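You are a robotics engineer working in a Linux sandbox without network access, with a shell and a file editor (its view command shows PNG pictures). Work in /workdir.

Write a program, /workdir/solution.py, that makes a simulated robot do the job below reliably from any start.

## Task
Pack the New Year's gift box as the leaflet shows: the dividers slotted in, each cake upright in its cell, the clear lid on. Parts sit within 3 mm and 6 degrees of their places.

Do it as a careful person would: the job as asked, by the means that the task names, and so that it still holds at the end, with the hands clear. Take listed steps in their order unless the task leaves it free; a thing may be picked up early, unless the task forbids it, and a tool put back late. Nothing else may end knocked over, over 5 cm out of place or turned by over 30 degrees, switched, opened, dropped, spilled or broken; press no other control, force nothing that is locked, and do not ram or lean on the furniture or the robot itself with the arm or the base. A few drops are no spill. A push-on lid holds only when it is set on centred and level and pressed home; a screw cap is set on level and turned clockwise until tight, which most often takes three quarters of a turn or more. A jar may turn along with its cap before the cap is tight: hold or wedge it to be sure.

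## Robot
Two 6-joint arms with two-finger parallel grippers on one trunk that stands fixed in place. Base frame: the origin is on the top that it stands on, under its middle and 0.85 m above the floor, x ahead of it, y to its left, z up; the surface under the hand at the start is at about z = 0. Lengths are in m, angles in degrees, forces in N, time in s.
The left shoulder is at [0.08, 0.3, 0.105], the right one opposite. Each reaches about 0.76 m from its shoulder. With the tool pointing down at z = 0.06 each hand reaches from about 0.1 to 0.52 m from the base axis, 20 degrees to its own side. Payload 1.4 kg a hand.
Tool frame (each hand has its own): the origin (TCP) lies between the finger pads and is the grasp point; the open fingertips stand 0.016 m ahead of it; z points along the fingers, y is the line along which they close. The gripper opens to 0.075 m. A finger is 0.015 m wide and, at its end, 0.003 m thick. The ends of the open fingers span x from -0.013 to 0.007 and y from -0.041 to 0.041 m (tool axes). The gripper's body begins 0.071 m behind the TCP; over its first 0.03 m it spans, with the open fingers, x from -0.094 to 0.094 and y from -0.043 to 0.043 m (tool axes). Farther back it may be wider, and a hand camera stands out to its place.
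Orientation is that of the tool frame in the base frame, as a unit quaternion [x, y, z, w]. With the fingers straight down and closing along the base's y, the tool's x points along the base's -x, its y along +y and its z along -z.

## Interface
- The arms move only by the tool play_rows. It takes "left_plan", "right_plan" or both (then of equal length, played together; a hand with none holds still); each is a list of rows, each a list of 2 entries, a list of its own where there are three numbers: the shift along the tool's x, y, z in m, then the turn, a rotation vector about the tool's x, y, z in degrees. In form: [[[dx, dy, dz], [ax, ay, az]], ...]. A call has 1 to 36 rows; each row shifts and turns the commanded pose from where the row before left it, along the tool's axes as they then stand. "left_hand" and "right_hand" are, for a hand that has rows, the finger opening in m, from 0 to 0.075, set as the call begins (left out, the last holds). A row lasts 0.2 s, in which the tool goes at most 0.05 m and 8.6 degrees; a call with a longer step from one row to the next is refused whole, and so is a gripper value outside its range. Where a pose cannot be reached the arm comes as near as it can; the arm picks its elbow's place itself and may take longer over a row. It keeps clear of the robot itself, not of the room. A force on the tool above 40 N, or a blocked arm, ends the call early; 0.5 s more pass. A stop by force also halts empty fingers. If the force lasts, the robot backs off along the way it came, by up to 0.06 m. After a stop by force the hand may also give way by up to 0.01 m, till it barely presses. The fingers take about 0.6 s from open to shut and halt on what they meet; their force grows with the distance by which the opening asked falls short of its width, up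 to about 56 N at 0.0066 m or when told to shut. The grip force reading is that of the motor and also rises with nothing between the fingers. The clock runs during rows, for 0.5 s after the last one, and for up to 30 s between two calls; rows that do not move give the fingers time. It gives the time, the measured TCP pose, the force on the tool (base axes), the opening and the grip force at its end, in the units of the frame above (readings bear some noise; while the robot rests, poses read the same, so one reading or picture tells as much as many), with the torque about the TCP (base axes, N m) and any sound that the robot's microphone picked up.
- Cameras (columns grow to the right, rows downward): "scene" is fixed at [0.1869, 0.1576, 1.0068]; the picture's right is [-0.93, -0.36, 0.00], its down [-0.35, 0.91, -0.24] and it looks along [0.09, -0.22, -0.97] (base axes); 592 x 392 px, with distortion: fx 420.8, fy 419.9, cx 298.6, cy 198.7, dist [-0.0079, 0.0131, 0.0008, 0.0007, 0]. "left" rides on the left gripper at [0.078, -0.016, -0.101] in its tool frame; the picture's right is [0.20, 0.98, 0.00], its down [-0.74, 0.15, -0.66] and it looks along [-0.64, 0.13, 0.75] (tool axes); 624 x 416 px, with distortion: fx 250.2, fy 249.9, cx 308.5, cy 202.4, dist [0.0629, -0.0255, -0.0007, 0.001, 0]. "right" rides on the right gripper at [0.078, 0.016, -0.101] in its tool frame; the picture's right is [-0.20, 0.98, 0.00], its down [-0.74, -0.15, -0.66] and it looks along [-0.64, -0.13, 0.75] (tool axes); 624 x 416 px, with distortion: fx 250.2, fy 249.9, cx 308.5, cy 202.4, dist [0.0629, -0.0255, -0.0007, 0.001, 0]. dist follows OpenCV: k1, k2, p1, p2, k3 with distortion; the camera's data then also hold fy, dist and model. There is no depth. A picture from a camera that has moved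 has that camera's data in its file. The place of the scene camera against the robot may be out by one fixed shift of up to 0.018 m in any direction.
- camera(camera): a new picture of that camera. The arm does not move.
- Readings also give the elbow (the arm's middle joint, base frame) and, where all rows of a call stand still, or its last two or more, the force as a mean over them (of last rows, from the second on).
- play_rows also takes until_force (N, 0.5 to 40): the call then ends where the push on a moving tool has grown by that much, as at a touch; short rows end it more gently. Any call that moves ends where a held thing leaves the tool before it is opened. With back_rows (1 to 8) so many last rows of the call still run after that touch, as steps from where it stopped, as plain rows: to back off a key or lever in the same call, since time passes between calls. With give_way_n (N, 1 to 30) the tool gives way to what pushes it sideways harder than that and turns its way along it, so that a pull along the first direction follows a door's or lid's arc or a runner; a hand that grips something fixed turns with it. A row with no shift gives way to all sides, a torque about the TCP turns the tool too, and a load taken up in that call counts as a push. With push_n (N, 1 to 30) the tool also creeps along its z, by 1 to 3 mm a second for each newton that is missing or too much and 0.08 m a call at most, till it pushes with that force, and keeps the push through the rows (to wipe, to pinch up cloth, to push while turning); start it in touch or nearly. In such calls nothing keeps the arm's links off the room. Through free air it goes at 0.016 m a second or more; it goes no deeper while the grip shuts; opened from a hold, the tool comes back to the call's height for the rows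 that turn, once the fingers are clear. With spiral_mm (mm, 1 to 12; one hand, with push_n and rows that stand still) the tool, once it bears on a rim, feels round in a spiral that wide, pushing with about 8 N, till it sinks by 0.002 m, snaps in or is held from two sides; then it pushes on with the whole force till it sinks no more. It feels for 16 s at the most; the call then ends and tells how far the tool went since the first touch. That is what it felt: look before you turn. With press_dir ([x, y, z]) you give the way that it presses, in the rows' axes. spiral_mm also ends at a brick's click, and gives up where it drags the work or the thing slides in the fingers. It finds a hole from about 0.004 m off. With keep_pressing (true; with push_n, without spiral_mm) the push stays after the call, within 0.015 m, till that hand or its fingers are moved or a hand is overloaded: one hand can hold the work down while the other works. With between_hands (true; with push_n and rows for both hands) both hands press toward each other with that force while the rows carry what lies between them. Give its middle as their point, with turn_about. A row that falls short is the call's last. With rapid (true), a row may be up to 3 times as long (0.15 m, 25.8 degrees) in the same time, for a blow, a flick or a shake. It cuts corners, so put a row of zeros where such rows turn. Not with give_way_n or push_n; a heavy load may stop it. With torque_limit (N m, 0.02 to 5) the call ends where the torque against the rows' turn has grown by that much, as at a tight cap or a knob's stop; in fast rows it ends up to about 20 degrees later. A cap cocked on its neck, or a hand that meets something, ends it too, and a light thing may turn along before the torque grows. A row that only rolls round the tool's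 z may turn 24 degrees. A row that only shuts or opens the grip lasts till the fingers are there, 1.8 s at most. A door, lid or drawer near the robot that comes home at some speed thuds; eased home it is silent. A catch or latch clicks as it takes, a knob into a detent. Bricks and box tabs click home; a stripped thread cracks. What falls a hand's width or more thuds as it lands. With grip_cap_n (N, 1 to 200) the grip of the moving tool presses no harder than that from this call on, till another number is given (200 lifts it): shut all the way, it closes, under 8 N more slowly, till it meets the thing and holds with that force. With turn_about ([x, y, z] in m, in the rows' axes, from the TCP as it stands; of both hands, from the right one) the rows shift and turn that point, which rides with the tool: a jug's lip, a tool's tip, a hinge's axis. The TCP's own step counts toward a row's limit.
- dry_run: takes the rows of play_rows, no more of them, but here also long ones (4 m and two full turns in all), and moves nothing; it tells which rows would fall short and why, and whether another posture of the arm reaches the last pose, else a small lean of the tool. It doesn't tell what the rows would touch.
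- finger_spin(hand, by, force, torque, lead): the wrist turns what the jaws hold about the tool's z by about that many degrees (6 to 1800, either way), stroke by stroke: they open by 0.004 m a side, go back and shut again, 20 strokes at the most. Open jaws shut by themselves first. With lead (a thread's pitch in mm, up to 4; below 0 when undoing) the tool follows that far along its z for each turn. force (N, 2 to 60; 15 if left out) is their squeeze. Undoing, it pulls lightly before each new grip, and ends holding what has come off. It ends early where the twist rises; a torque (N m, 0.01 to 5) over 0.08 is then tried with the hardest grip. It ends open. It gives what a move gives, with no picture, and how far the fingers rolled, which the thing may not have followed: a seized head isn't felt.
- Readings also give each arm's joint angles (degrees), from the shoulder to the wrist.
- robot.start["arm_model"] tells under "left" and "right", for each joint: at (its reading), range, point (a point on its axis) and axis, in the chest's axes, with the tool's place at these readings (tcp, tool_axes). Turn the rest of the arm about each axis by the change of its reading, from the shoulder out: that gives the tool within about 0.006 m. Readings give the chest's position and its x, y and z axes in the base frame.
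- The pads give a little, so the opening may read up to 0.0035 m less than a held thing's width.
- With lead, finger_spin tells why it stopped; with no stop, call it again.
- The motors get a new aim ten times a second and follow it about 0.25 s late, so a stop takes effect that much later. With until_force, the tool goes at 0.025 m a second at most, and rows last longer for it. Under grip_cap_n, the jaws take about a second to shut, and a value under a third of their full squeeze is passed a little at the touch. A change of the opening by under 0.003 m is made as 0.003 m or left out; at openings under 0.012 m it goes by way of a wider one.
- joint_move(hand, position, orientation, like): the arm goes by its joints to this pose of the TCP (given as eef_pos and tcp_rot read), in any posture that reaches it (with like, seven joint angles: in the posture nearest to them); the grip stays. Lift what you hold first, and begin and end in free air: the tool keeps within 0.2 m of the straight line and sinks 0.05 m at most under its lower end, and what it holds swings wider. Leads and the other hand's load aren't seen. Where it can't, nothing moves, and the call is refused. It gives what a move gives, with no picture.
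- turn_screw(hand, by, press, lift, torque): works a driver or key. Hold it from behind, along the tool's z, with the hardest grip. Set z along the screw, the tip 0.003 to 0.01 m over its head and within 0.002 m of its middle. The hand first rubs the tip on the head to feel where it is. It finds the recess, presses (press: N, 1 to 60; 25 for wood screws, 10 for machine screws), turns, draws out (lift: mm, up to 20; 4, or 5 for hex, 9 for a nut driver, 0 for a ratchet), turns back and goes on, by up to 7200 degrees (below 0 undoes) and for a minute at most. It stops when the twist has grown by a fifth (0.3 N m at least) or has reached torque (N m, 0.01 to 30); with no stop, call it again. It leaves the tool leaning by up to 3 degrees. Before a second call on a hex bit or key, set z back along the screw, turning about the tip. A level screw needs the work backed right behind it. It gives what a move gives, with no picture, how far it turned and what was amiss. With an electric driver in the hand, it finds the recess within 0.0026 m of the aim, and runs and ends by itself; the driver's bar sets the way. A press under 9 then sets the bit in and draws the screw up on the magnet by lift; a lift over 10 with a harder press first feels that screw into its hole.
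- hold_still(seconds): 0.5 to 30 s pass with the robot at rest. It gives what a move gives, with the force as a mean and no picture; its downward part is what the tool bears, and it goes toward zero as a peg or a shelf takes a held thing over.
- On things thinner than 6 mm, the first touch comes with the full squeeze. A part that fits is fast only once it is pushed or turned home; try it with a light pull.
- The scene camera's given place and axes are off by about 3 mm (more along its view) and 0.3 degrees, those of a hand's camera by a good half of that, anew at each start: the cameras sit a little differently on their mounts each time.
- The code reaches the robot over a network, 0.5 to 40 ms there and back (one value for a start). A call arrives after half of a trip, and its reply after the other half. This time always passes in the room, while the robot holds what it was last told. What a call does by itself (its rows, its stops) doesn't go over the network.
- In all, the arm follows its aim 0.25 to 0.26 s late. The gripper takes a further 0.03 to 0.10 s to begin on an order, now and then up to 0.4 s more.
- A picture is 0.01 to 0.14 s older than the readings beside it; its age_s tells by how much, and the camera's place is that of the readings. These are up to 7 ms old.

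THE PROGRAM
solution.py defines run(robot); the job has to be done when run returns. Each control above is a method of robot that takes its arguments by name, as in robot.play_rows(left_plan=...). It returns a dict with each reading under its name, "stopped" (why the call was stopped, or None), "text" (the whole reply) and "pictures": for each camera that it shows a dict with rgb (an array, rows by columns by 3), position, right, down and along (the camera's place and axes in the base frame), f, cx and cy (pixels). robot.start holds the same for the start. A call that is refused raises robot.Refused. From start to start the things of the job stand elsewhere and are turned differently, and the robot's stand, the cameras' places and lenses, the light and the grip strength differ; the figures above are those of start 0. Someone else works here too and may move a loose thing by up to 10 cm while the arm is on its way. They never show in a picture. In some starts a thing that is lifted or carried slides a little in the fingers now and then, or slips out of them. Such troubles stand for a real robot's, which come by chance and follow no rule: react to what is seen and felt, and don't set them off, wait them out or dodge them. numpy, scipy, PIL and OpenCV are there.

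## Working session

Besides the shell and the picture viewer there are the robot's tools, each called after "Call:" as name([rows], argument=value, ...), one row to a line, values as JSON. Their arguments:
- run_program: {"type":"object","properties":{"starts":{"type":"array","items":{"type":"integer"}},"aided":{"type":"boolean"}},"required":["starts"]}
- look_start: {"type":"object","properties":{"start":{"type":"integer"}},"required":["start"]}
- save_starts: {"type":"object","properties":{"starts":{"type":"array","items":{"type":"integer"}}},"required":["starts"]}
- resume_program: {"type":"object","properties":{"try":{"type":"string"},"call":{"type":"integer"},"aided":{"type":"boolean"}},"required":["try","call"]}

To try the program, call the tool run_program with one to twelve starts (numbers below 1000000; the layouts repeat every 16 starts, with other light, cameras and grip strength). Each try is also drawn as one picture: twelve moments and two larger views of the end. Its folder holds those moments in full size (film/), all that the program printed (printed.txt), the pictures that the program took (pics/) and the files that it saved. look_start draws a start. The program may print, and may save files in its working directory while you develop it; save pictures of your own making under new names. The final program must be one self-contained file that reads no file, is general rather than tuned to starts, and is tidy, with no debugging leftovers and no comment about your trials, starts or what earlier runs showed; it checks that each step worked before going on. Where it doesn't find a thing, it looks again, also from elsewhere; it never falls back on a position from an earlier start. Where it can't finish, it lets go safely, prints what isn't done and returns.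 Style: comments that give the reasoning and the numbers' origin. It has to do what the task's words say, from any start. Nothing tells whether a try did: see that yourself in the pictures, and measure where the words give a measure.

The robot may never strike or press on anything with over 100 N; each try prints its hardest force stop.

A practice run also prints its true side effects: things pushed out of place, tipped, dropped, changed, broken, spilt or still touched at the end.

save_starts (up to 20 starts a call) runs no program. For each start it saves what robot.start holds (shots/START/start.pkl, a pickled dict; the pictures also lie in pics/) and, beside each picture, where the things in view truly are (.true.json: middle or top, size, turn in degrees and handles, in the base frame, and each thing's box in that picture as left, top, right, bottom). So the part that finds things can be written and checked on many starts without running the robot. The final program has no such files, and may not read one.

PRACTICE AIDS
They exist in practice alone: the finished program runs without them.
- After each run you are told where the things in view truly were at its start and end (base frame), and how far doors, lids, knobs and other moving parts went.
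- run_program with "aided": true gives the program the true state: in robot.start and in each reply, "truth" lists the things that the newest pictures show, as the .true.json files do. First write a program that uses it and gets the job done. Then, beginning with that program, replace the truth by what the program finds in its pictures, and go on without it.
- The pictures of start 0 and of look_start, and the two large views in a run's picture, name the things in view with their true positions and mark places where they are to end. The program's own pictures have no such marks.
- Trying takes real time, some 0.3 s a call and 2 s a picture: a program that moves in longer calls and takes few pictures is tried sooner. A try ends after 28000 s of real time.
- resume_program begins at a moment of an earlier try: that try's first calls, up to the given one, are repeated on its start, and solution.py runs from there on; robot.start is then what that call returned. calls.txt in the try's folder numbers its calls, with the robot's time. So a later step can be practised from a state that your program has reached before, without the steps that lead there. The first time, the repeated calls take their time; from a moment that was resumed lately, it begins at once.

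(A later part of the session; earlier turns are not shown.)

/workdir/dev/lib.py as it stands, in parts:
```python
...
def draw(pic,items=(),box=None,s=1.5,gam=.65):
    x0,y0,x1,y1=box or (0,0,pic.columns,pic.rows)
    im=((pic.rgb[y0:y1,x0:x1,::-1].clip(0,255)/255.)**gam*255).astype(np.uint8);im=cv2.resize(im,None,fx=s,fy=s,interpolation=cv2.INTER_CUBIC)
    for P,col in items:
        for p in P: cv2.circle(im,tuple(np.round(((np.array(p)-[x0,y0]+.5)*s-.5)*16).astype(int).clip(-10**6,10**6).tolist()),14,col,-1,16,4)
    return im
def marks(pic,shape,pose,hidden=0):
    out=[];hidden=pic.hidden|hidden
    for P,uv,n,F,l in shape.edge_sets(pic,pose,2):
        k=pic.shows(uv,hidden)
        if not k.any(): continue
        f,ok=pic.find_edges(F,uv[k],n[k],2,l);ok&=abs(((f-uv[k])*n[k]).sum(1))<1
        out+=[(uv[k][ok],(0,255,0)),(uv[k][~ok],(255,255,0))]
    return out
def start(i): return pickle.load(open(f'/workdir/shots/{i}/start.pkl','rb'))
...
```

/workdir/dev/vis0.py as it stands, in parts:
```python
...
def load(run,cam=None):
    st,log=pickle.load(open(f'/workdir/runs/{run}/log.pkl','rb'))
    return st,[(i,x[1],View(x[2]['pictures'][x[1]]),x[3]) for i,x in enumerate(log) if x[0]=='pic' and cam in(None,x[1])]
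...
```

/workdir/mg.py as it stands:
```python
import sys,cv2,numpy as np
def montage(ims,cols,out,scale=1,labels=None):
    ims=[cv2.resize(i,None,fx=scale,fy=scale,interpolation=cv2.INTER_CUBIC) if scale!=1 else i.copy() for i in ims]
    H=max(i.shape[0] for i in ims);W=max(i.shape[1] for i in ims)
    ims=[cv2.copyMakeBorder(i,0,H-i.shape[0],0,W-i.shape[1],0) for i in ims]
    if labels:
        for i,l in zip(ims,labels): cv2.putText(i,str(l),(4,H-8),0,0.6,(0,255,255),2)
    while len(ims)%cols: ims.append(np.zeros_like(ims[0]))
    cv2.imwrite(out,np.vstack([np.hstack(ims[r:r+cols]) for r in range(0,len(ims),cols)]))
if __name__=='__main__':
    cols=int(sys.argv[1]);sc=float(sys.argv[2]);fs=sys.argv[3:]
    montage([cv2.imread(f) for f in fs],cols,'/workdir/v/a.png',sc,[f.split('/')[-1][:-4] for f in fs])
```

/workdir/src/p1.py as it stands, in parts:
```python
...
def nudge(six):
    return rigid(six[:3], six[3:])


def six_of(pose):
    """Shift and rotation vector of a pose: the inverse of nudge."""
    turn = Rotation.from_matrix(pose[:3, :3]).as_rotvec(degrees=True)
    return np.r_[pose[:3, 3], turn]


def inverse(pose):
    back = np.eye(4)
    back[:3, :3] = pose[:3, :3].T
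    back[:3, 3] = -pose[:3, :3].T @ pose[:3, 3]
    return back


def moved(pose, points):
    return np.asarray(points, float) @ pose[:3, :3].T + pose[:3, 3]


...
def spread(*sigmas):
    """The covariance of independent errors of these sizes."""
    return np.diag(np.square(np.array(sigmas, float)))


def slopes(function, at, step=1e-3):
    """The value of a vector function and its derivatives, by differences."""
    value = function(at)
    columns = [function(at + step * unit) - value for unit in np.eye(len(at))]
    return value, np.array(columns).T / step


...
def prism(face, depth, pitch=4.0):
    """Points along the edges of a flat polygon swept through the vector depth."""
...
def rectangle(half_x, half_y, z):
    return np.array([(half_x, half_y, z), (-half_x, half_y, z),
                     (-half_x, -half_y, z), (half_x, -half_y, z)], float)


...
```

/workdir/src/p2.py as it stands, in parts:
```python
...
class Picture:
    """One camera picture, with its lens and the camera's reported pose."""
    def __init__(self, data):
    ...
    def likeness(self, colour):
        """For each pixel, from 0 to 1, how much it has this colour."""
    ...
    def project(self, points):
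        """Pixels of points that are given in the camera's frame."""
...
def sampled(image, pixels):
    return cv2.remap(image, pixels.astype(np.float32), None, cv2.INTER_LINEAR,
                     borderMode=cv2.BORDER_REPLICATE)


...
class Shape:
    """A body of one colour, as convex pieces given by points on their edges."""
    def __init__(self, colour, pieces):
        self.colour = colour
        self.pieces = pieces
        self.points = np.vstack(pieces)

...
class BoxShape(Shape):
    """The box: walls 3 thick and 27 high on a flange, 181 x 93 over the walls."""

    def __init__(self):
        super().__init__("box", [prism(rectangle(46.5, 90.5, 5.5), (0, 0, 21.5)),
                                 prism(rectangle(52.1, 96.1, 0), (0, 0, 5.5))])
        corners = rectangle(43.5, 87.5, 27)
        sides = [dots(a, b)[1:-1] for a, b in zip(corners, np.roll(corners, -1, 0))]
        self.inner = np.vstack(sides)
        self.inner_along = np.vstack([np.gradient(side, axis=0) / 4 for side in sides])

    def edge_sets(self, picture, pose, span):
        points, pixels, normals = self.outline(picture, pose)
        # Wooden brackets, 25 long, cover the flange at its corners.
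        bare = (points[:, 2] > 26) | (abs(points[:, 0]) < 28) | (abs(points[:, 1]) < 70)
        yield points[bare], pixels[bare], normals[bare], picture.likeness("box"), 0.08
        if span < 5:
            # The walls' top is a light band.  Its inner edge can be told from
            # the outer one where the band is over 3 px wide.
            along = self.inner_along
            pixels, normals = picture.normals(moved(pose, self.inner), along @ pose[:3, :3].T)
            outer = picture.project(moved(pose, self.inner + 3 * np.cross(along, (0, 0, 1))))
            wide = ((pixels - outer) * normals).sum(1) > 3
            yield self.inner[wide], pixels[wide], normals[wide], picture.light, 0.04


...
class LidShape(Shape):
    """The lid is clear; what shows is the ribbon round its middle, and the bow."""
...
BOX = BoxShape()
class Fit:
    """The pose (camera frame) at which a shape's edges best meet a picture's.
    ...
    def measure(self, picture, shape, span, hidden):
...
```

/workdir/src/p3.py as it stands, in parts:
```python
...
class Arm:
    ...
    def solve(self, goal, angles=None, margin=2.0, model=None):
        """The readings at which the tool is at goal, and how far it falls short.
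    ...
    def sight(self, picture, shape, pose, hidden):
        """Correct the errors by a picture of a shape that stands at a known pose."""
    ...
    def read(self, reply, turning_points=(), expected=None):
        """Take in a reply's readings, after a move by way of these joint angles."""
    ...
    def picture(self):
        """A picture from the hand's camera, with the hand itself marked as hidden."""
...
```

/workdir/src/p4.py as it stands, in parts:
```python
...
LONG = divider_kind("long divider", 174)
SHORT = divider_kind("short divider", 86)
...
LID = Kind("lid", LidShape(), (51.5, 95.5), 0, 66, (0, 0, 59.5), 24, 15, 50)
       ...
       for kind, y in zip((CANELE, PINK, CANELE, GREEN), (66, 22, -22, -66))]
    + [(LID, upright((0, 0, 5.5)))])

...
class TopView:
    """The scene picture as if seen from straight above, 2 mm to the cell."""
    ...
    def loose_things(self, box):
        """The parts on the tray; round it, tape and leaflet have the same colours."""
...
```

View /workdir/v/a.png

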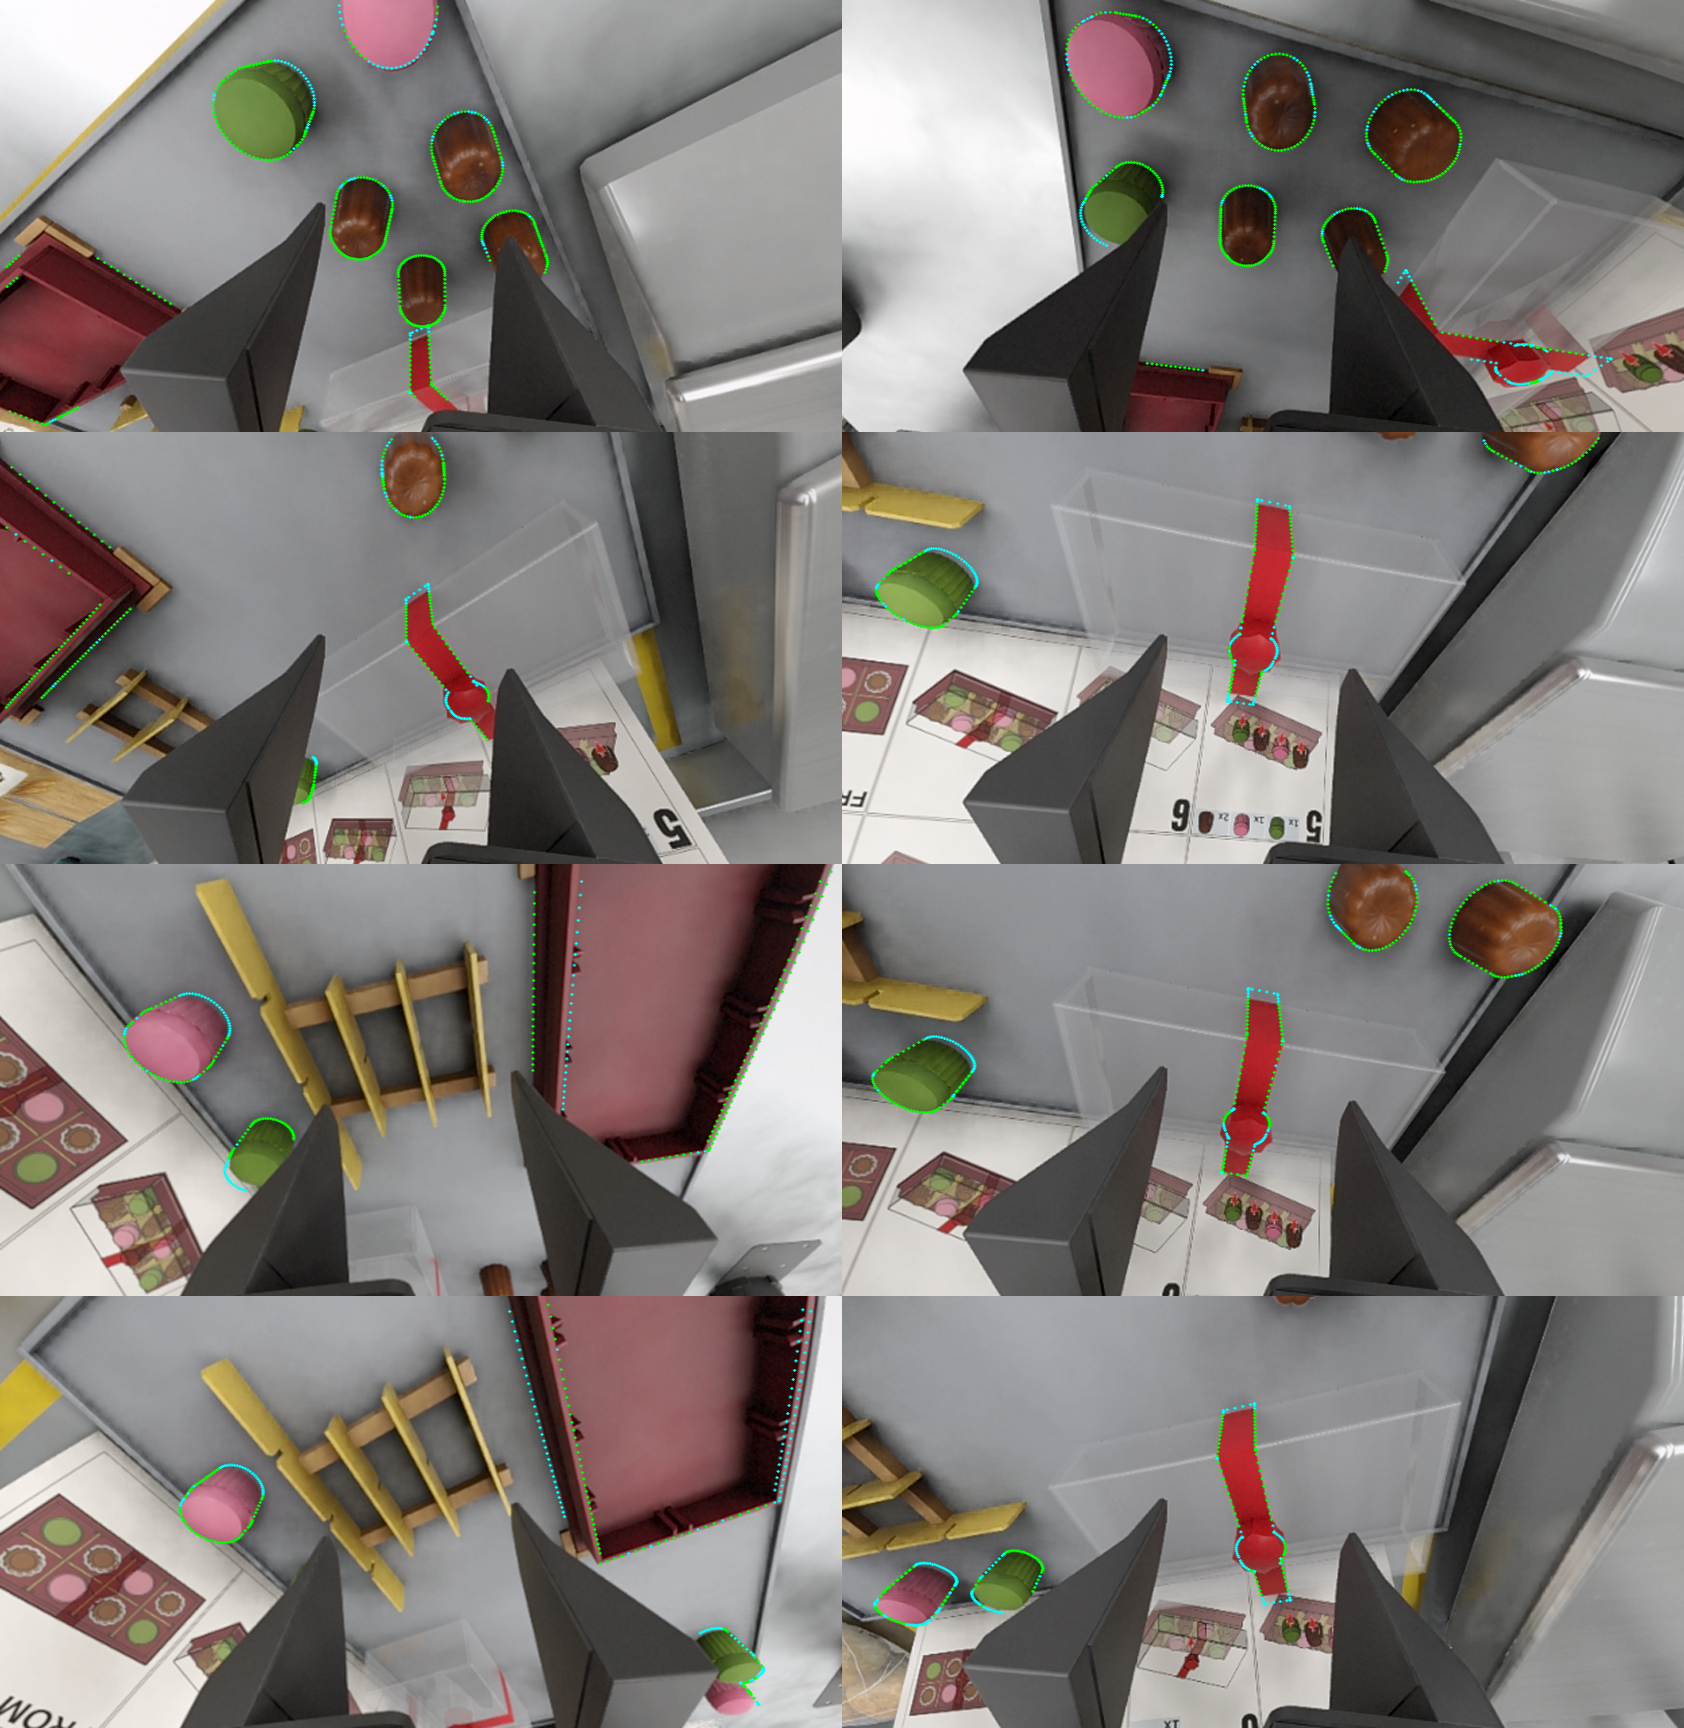

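```bash
cd /workdir/dev; cat > t2.py <<'E'
from lib import *
class R: pass
st,log=pickle.load(open('/workdir/runs/004_start8/log.pkl','rb'));r=R();r.start=st
V=TopView(Picture(log[4][2]['pictures']['scene']));box=V.box()
A={h:Arm(r,h) for h in('left','right')};ims=[]
for k,x in enumerate(log):
    if x[0]!='pic' or x[1]!='right': continue
    a=A[x[1]];a.read(x[3]);r.camera=lambda camera:x[2];p=a.picture();X0=inverse(a.camera)@box.pose;ok=a.sight(p,BOX,box.pose,0);X=inverse(a.camera)@box.pose
    print(k,ok,a.angles.round(0),six_of(inverse(X0)@X))
    if k in(51,55):
        ims+=[draw(p,marks(p,BOX,X)+[(np.vstack([m[0] for m in marks(p,BOX,X0)]),(0,255,255))],(360,0,624,240),3.2),cv2.resize(np.dstack([(p.likeness('box')[:240,360:]*255).astype(np.uint8)]*3),None,fx=3.2,fy=3.2)]
montage(ims[:8],2,'../v/a.png')
E
python3 t2.py
```

```text
2 True [39. 23. 78. 79. 89. 32.] [12.43 13.05  1.63  1.46 -2.5   1.09]
7 True [40. 24. 78. 81. 91. 34.] [ 0.01  2.21  0.05  0.24 -0.05  0.17]
10 True [41. 25. 78. 83. 93. 36.] [-0.16 -0.44 -0.22 -0.09  0.01  0.1 ]
13 True [40. 25. 78. 82. 93. 35.] [ 0.22 -0.63  0.21 -0.05 -0.03 -0.18]
16 True [40. 25. 77. 80. 91. 33.] [ 0.04  0.41  0.28  0.05 -0.07  0.03]
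19 True [39. 24. 76. 78. 89. 31.] [ 0.84  0.72  0.16  0.16 -0.15  0.05]
22 True [38. 23. 76. 76. 87. 29.] [ 0.36  0.84 -0.17  0.12 -0.02 -0.08]
25 True [38. 23. 76. 76. 87. 30.] [ 0.37  0.34 -0.17  0.05 -0.05  0.07]
28 True [39. 23. 76. 79. 89. 32.] [-0.37  0.45 -0.55  0.03  0.09  0.08]
31 True [45. 10. 99. 61. 98. 37.] [ 1.2   0.4   0.31 -0.03 -0.12 -0.06]
35 True [46. 21. 85. 73. 91. -5.] [-0.23 -1.03 -0.1   0.08  0.04  0.21]
39 True [ 47.  19.  89.  73.  91. -48.] [ 0.39 -0.44  0.88 -0.42 -0.25 -0.14]
43 True [ 44.  15.  89.  78.  91. -52.] [-0.2  -0.15  0.6  -0.05 -0.15  0.08]
47 True [ 44.  13. 100.  59.  79. -52.] [-0.98 -0.06 -0.7  -0.05  0.42  0.2 ]
51 True [ 38.  41.  55.  82.  89. -59.] [ 2.12 -0.73 -0.11  0.29 -0.29  0.3 ]
55 False [ 37.  45.  46.  86.  89. -44.] [0. 0. 0. 0. 0. 0.]
59 True [33. 38. 61. 82. 90. -2.] [0.23 1.01 0.14 0.03 0.13 0.09]
63 True [30. 18. 88. 75. 90. 39.] [ 0.2   0.01  0.33  0.01 -0.05  0.1 ]
67 True [35. 20. 94. 65. 90.  2.] [-0.9   0.27 -0.46  0.06  0.11  0.2 ]
71 True [35. 20. 94. 64. 90.  1.] [ 0.03 -0.22  0.14  0.04 -0.01 -0.07]
75 True [35. 20. 95. 64. 90.  1.] [ 0.04  0.18 -0.02  0.06 -0.01 -0.02]
79 True [35. 20. 95. 64. 90.  1.] [-0.03  0.11  0.01  0.04  0.   -0.01]
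83 True [35. 20. 95. 64. 90.  1.] [-0.07 -0.04 -0.12 -0.01 -0.    0.07]
```

View /workdir/v/a.png

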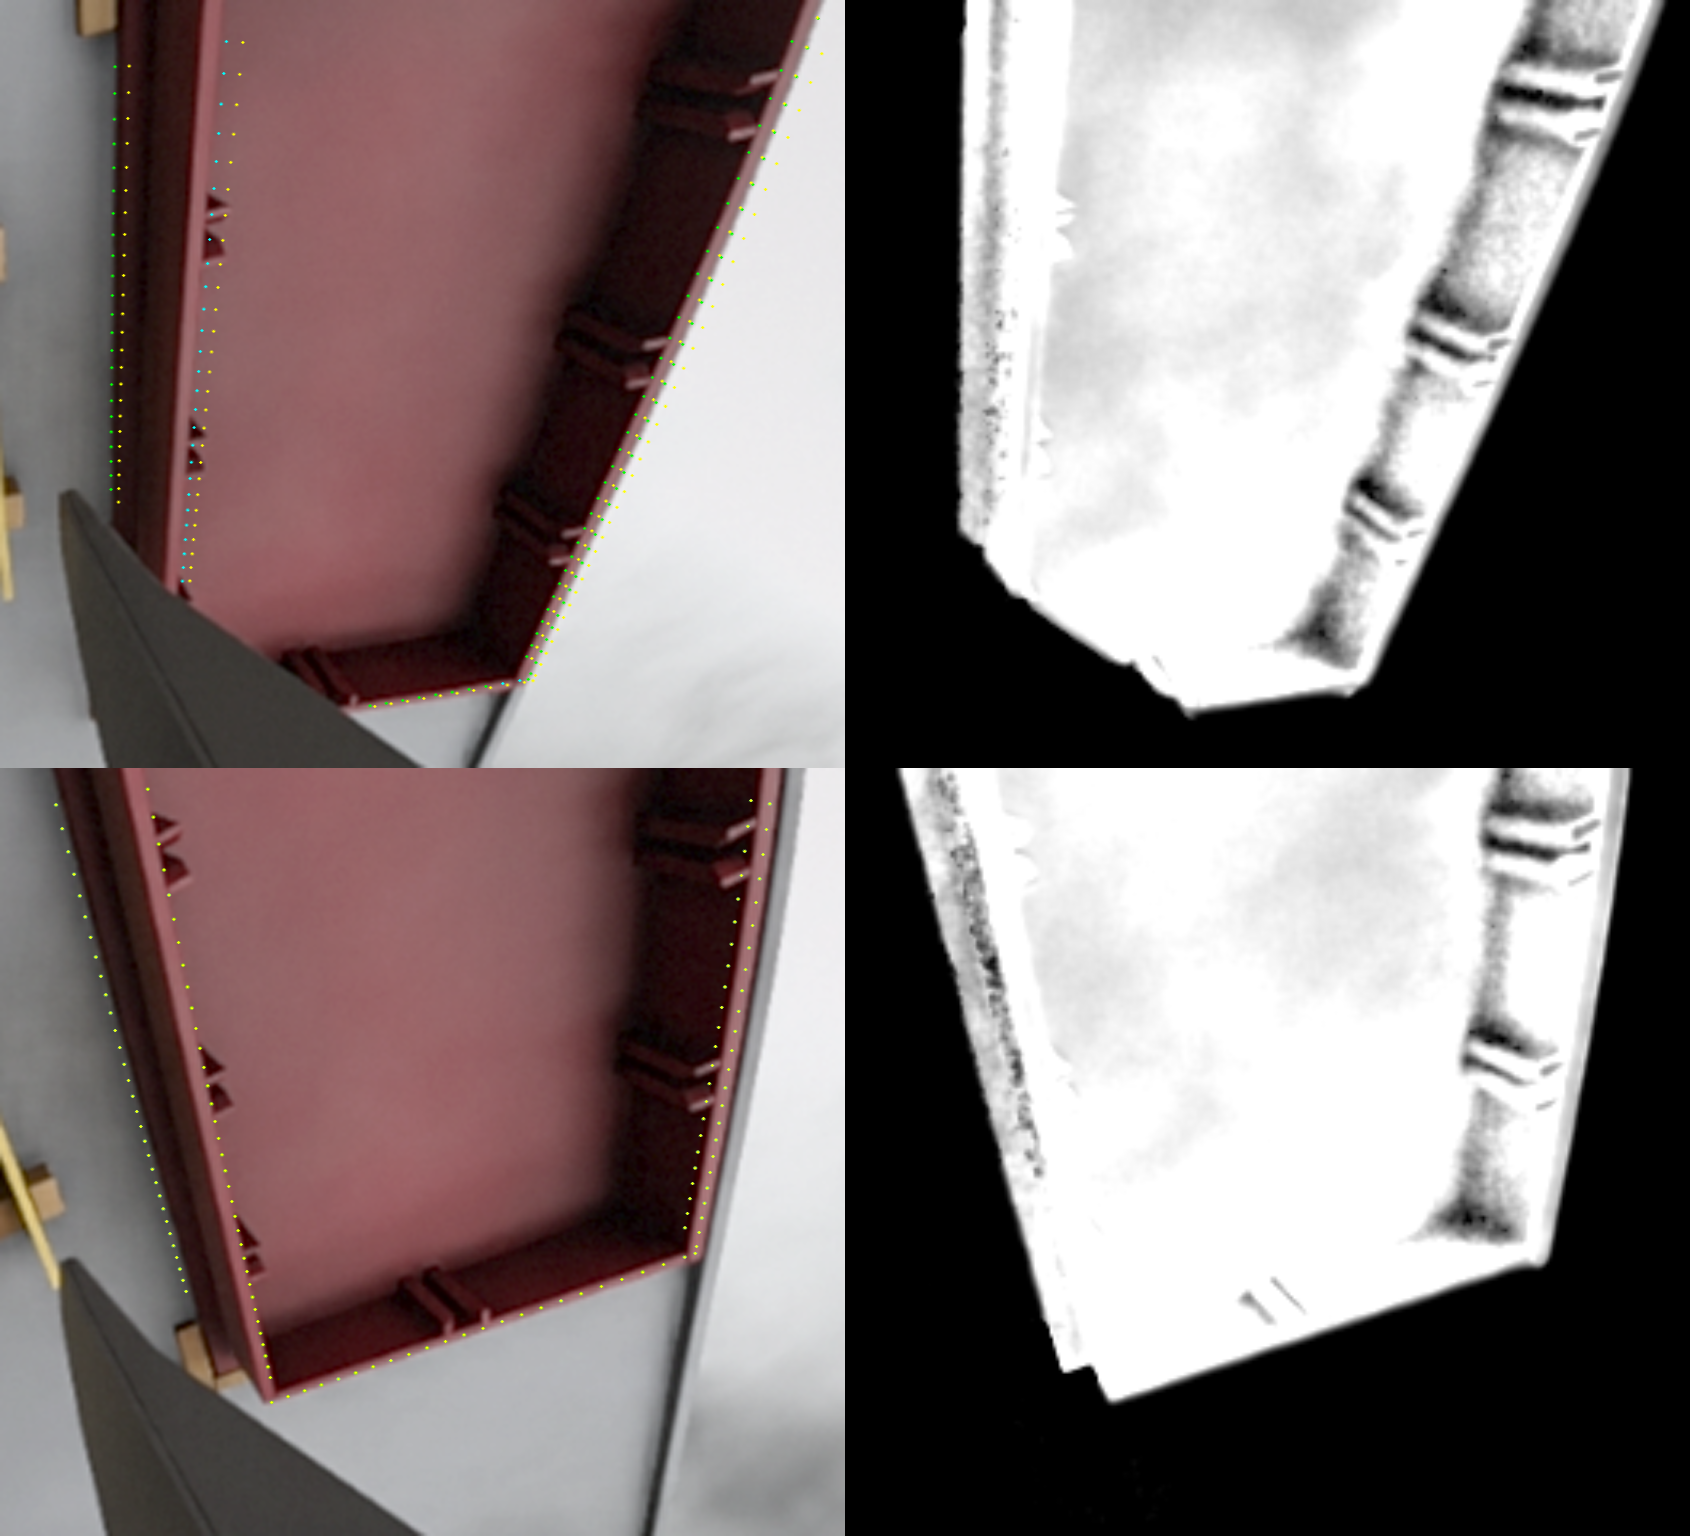

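```bash
cd /workdir/dev; cat > t3.py <<'E'
from lib import *
class R: pass
def mk(A,z0,z1,B=None):
    b=BoxShape();Shape.__init__(b,'box',[prism(rectangle(46.5,90.5,z1),(0,0,27-z1)),prism(rectangle(A,B or A+44,z0),(0,0,z1-z0))]);return b
BX=mk(52.2,3,6);D=[]
for run,i in[('004_start8',8),('004_start1',1),('005_start0',0),('005_start14',14)]:
    st,log=pickle.load(open(f'/workdir/runs/{run}/log.pkl','rb'));r=R();r.start=st
    box=TopView(Picture(st['pictures']['scene'])).box();A={h:Arm(r,h) for h in('left','right')};n=0;bad=[]
    for k,x in enumerate(log):
        if x[0]!='pic' or x[1]=='scene' or (run<'005' and 4<k<30) or (run>'005' and k<160): continue
        a=A[x[1]];a.read(x[3]);r.camera=lambda camera:x[2];p=a.picture();X0=inverse(a.camera)@box.pose;ok=a.sight(p,BX,box.pose,0);X=inverse(a.camera)@box.pose
        if not ok: bad.append(k);continue
        f=Fit.__new__(Fit);f.pose=X;P,N,F,due=f.measure(p,BX,2.5,p.hidden);p.rgb=p.hue=p.saturation=p.light=p.likenesses=None;D.append((p,X,P,N,F,due))
    print(run,bad)
from scipy.optimize import least_squares
def warp(P,g):
    P=P.copy();fl=P[:,2]<7;lo=P[:,2]<3.1;inner=(abs(P[:,0])<43.6)&(abs(P[:,1])<87.6)
    ex=abs(P[:,0])/np.where(fl,52.2,np.where(inner,43.5,46.5))>.999;ey=abs(P[:,1])/np.where(fl,96.2,np.where(inner,87.5,90.5))>.999
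    P[:,0]+=np.sign(P[:,0])*ex*np.where(fl,g[0],np.where(inner,g[4],g[5]));P[:,1]+=np.sign(P[:,1])*ey*np.where(fl,g[1],np.where(inner,g[6],g[7]));P[:,2]+=fl*np.where(lo,g[2],g[3]);return P
g=np.zeros(8);xs=[np.zeros(6) for d in D]
for it in range(6):
    H=np.diag([.01]*4+[1]*4);b=H@g;st=[]
    for (p,X,P,N,F,due),x in zip(D,xs):
        r,J=slopes(lambda v:((p.project(moved(X@nudge(v[8:]),warp(P,v[:8])))-F)*N).sum(1),np.r_[g,x]);w=1/(.25+r*r);h=J.T*w@J;h[8:,8:]+=np.diag([1,1,1,10,10,10]);c=J.T*w@r;c[8:]+=np.diag([1,1,1,10,10,10])@x
        k=np.linalg.solve(h[8:,8:],np.c_[h[8:,:8],c[8:]]);H+=h[:8,:8]-h[:8,8:]@k[:,:8];b+=c[:8]-h[:8,8:]@k[:,8];st.append((k,r))
    d=-np.linalg.solve(H,b);g+=d
    for x,(k,r) in zip(xs,st): x-=k[:,8]+k[:,:8]@d
    r=np.concatenate([s[1] for s in st]);print(g,np.median(abs(r)).round(3),(abs(r)>1).mean().round(3))
E
python3 t3.py
```

```text
004_start8 [3, 32, 40, 48, 52, 56, 60]
004_start1 [3, 32, 40, 48, 52]
005_start0 []
005_start14 []
[-0.33 -0.63 -1.76  1.12  0.08  0.09 -0.09 -0.33] 0.173 0.049
[-0.38 -0.72 -2.04  1.18  0.1   0.11 -0.1  -0.38] 0.106 0.033
[-0.39 -0.74 -2.1   1.1   0.11  0.12 -0.1  -0.38] 0.102 0.03
[-0.39 -0.74 -2.11  1.03  0.11  0.12 -0.1  -0.38] 0.101 0.03
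[-0.39 -0.74 -2.12  0.99  0.11  0.12 -0.1  -0.38] 0.101 0.029
[-0.39 -0.74 -2.12  0.95  0.11  0.12 -0.1  -0.38] 0.101 0.029
```

```bash
cd /workdir/src && python3 - <<'E'
s=open('p2.py').read()
s=s.replace("181 x 93 over the walls","176 x 88 inside").replace("rectangle(46.5, 90.5, 5.5), (0, 0, 21.5)","rectangle(47, 91, 7), (0, 0, 20)").replace("rectangle(52.1, 96.1, 0), (0, 0, 5.5)","rectangle(52.3, 96.3, 0.8), (0, 0, 6.2)").replace("rectangle(43.5, 87.5, 27)","rectangle(44, 88, 27)")
open('p2.py','w').write(s)
s=open('p4.py').read().replace("(0, 0, 5.5)))])","(0, 0, 7)))])");open('p4.py','w').write(s)
E
cd ../dev; sed -i 's/BX=mk(52.2,3,6)/BX=BOX/; s/fl=P\[:,2\]<7;/fl=P[:,2]<7.1;/; s/43\.6/44.1/; s/87\.6/88.1/; s/52\.2,np.where(inner,43.5,46.5)/52.3,np.where(inner,44,47)/; s/96\.2,np.where(inner,87.5,90.5)/96.3,np.where(inner,88,91)/' t3.py; python3 t3.py; cat > t4.py <<'E'
from lib import *
from scipy.optimize import least_squares
class R: pass
D={};ims=[]
for run,i in[('004_start8',8),('004_start1',1),('005_start0',0),('005_start14',14)]:
    st,log=pickle.load(open(f'/workdir/runs/{run}/log.pkl','rb'));r=R();r.start=st
    V=TopView(Picture(st['pictures']['scene']));box=V.box();L=V.loose_things(box);A={h:Arm(r,h) for h in('left','right')}
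    for k,x in enumerate(log):
        if x[0]!='pic' or x[1]=='scene' or (run<'005' and 4<k<30) or (run>'005' and k<160): continue
        a=A[x[1]];a.read(x[3]);r.camera=lambda camera:x[2];p=a.picture();a.sight(p,BOX,box.pose,0)
        for t in L:
            if t.kind in(LONG,SHORT): continue
            X=inverse(a.camera)@t.pose
            if X[2,3]>(260 if t.kind is not LID else 260) or X[2,3]<60: continue
            f=Fit(p,t.kind.shape,X,spread(6,6,3,.5,.5,2))
            if f.due>70 and f.met>.35*f.due:
                c=p.project(moved(f.pose,[0,0,25])).astype(int)
                D.setdefault(t.kind.name,[]).append([p,X,f.pose])
print({k:len(v) for k,v in D.items()})
def ba(name,make,g,sg,views,iters=5):
    g=np.array(g,float);g0=g.copy();sg=np.array(sg,float);P0=np.linalg.inv(spread(6,6,2,.5,.5,2))
    for it in range(iters):
        sh=make(g);H=np.diag(1/sg**2);b=H@(g-g0);R_=[]
        dP=[(make(g+.001*e).points-sh.points)/.001 for e in np.eye(len(g))]
        from scipy.spatial import cKDTree;T=cKDTree(sh.points)
        for v in views:
            p,X,_=v;f=Fit(p,sh,X,spread(6,6,2,.5,.5,2));v[2]=f.pose;P,N,F,due=f.measure(p,sh,4 if it<3 else 2.5,p.hidden);I=T.query(P)[1];d=np.array([q[I] for q in dP])
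            r,J=slopes(lambda u:((p.project(moved(X@nudge(u[-6:]),P+np.tensordot(u[:-6],d,1)))-F)*N).sum(1),np.r_[g*0,f.change]);w=1/((2 if it<2 else .5)+r*r);h=J.T*w@J;h[-6:,-6:]+=P0;c=J.T*w@r;c[-6:]+=P0@f.change
            k=np.linalg.solve(h[-6:,-6:],np.c_[h[-6:,:-6],c[-6:]]);H+=h[:-6,:-6]-h[:-6,-6:]@k[:,:-1];b+=c[:-6]-h[:-6,-6:]@k[:,-1];R_.append(r)
        g-=np.linalg.solve(H,b);r=np.concatenate(R_)
    print(name,g,np.median(abs(r)).round(2),(abs(r)>1).mean().round(2))
    sh=make(g)
    for p,X,Y in sorted(views,key=lambda v:v[2][2,3])[:8:2]:
        c=p.project(moved(Y,[0,0,25 if name!='lid' else 45])).astype(int).clip([70,70],[550,340]);ims.append(draw(p,marks(p,sh,Y),(c[0]-70,c[1]-70,c[0]+70,c[1]+70),3))
def L2(prof):
    prof=np.array(prof);rings=np.vstack([a+(b-a)*u for a,b in zip(prof,prof[1:]) for u in(0,.25,.5,.75)]+[prof[-1]]);A=np.radians(np.arange(0,360,6))
    return np.array([(r*np.cos(a),r*np.sin(a),z) for r,z in rings for a in A])
for n,c in(('green tea cake','green'),('strawberry cake','pink')):
    ba(n,lambda g:Shape(c,[L2([(g[0],0),(g[1],g[2]),(g[3],g[4])])]),[14,16.4,25,15.5,36],[3,.1,5,3,3],D[n][:25],7)
ba('canele',lambda g:Shape('brown',[L2([(g[0],0),(g[1],g[2]),(g[3],g[4])])]),[16.3,14,33,11.5,38],[.1,3,3,3,3],D['canele'][:30])
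def lid(g):
    w,h,e,z0=g[:4];u=np.linspace(0,1,14)[:,None]
    def pr(a,b,c,d): return np.vstack([np.array(p)+(np.array(q)-p)*u for p,q in((a,b),(b,c),(c,d),(d,a))])
    top=pr((e,w,h),(-e,w,h),(-e,-w,h),(e,-w,h));S=[pr((x,w,z0),(x,-w,z0),(x,-w,h),(x,w,h)) for x in(-e,e)];bow=L2([(g[4],h),(g[5],g[6]),(g[7],g[8])])
    s=LidShape();Shape.__init__(s,'ribbon',[top,bow,*S]);s.views=[Shape("ribbon",[top,bow,*x]) for x in(S[:1],[],S[1:])];return s
ba('lid',lid,[8.5,50,51.5,0,12,14,60,8,66],[2,5,.1,.1,3,3,3,3,1],D['lid'],9)
montage(ims,4,'../v/a.png')
E
python3 t4.py
```

```text
004_start8 [3, 32, 40, 48, 52, 56, 60]
004_start1 [3, 32, 40, 48, 52]
005_start0 []
005_start14 []
[-0.08 -0.07 -0.29  0.07  0.01  0.04  0.1  -0.13] 0.143 0.034
[-0.09 -0.08 -0.32 -0.03  0.01  0.05  0.12 -0.14] 0.1 0.031
[-0.09 -0.07 -0.32 -0.1   0.01  0.05  0.12 -0.14] 0.099 0.03
[-0.09 -0.07 -0.32 -0.14  0.01  0.05  0.12 -0.14] 0.099 0.029
[-0.09 -0.07 -0.32 -0.17  0.01  0.05  0.12 -0.14] 0.099 0.029
[-0.09 -0.07 -0.32 -0.18  0.01  0.05  0.12 -0.14] 0.099 0.029
{'canele': 65, 'green tea cake': 28, 'strawberry cake': 21, 'lid': 13}
green tea cake [14.81 16.59 26.25 14.67 33.75] 0.17 0.05
strawberry cake [14.56 16.63 25.04 14.71 33.84] 0.16 0.02
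canele [16.2  13.75 32.36 12.81 35.56] 0.27 0.06
lid [ 8.97 45.4  51.5   0.02 13.34 14.53 59.04  7.82 63.04] 0.15 0.03
```

View /workdir/v/a.png

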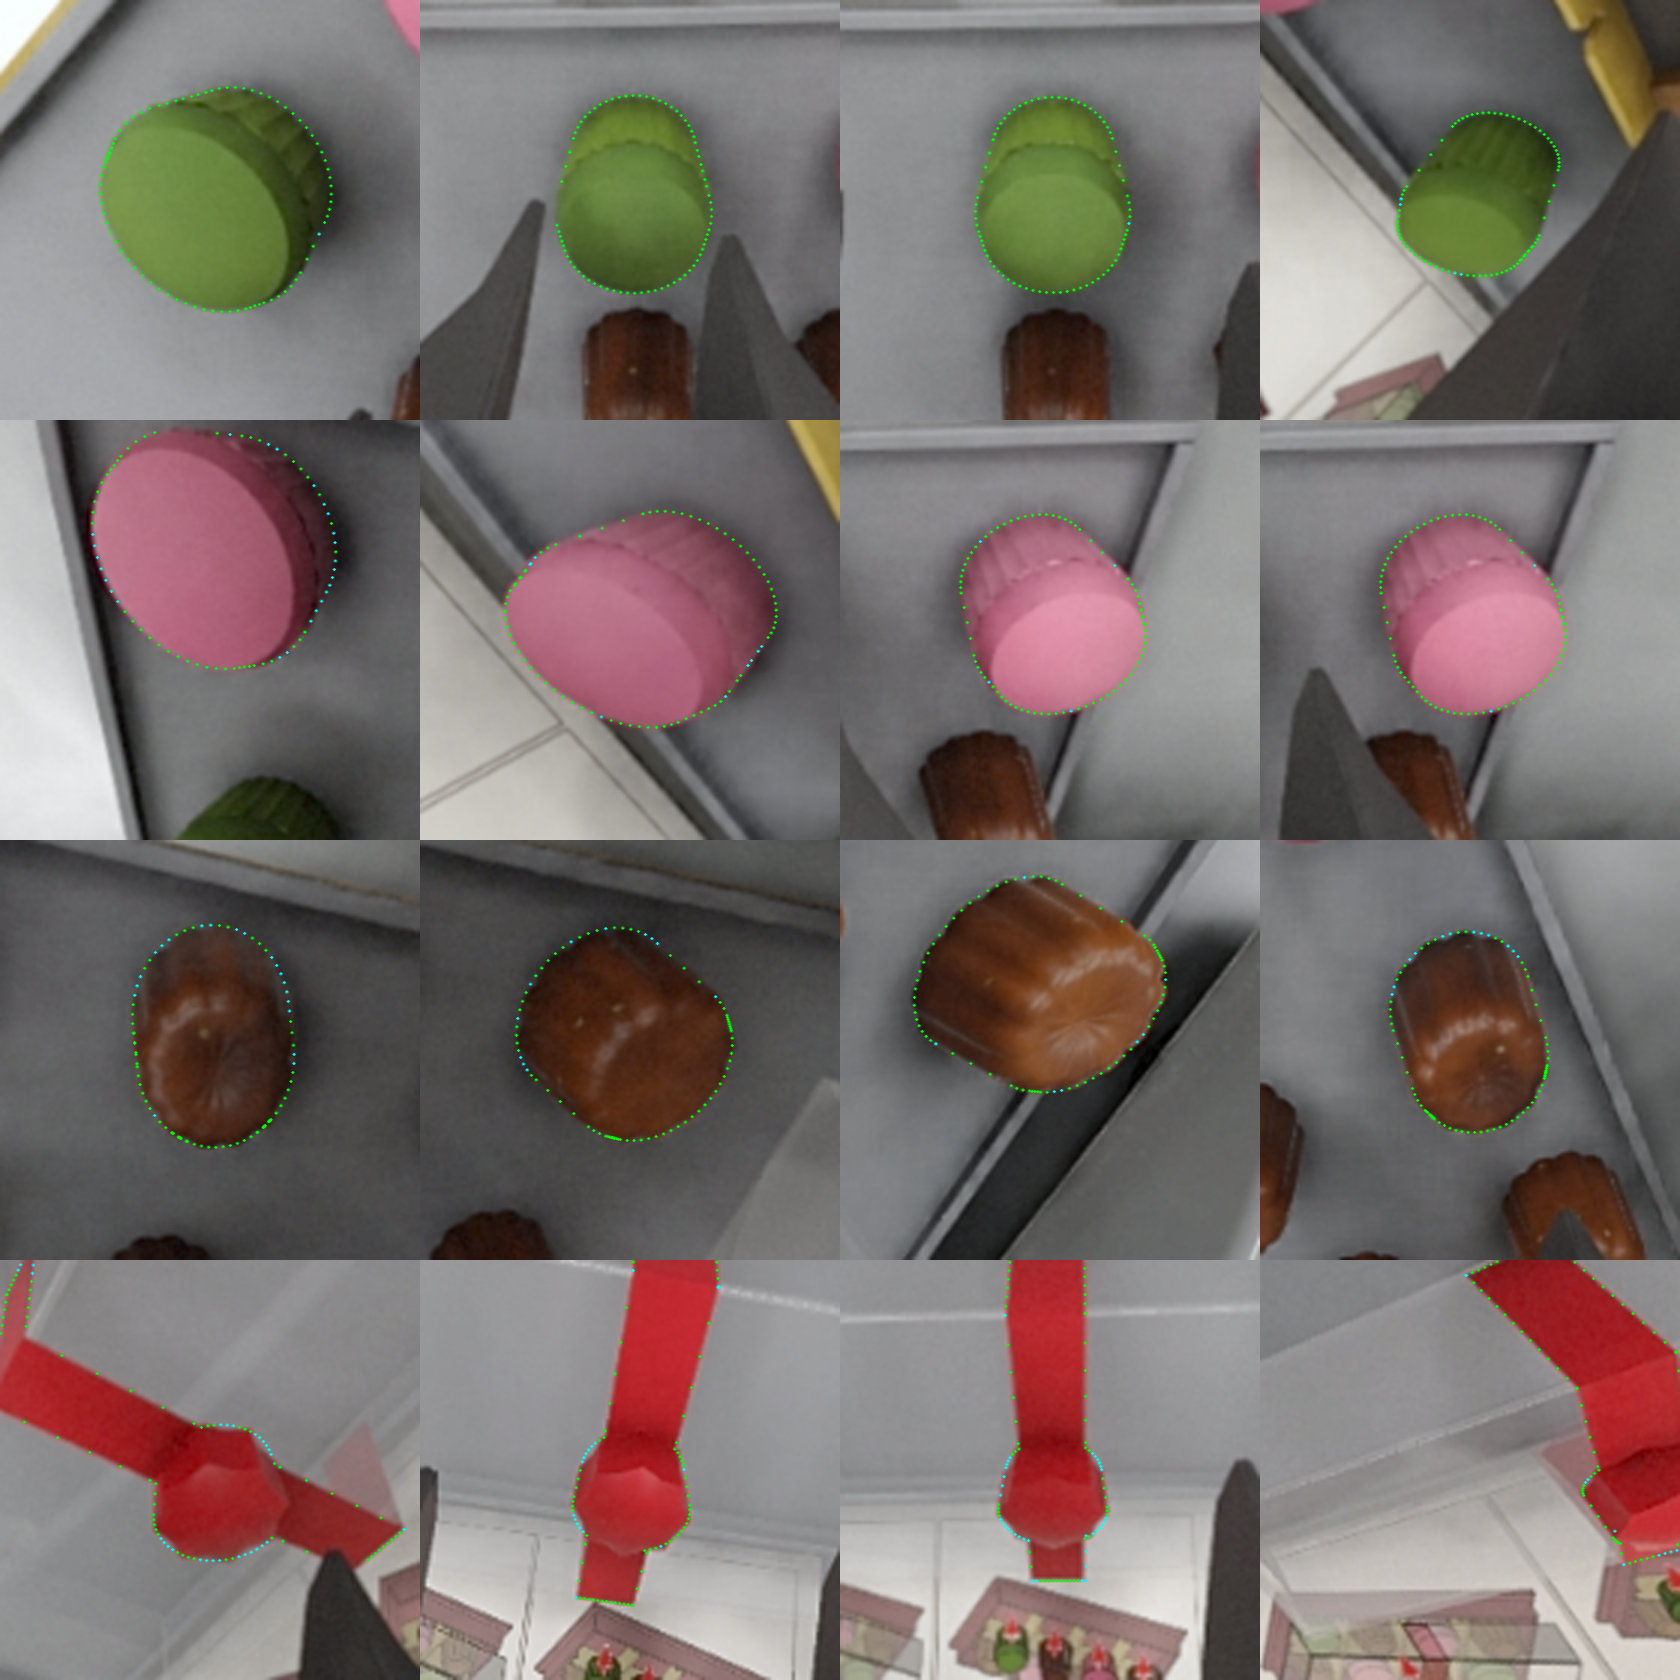

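```bash
cd /workdir/dev; python3 - <<'E'
s=open('t4.py').read()
s=s.replace("    print(name,g,","    print('dz',np.percentile([six_of(inverse(v[1])@v[2])[2] for v in views],[25,50,75]))\n    print(name,g,")
exec(s)
E
```

```text
{'canele': 65, 'green tea cake': 28, 'strawberry cake': 21, 'lid': 13}
dz [0.06 0.36 0.67]
green tea cake [14.81 16.59 26.25 14.67 33.75] 0.17 0.05
dz [-0.49  0.03  0.83]
strawberry cake [14.56 16.63 25.04 14.71 33.84] 0.16 0.02
dz [-0.93 -0.2   0.79]
canele [16.2  13.75 32.36 12.81 35.56] 0.27 0.06
dz [-1.24  1.06  1.66]
lid [ 8.97 45.4  51.5   0.02 13.34 14.53 59.04  7.82 63.04] 0.15 0.03
```

```bash
cd /workdir/dev; cat > t.py <<'E'
from lib import *
P={}
for i in range(16):
    p=Picture(start(i)['pictures']['scene']);P[i]=(p,inverse(p.pose)@TopView(p).box().pose)
def rect(i,x0,a,s=1.5):
    u,y=np.meshgrid(np.arange(300,-20,-s),np.arange(330,-170,-s),indexing='ij');G=np.stack([x0+u*np.cos(np.radians(a)),y,u*np.sin(np.radians(a))-11],-1)
    p,X=P[i];return sampled(p.rgb,p.project(moved(X,G)))
best=[]
for x0 in range(250,300,4):
  for a in range(0,75,3):
    A=[rect(i,x0,a,3).mean(2)[25:95,20:130] for i in(2,5,9,12,0)];A=[(x-cv2.GaussianBlur(x,(0,0),4)).ravel() for x in A];best.append((np.corrcoef(A).mean(),x0,a))
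best.sort();print(best[-4:]);_,x0,a=best[-1]
ims=[cv2.resize(rect(i,x0,a)[:,:,::-1].clip(0,255).astype(np.uint8),None,fx=1.3,fy=1.3) for i in range(16)]
montage(ims,4,'../v/a.png')
E
python3 t.py
```

```text
[(np.float64(0.827669868233093), 266, 66), (np.float64(0.827899772890712), 262, 63), (np.float64(0.8304989350755179), 270, 66), (np.float64(0.8324021774163509), 258, 63)]
```

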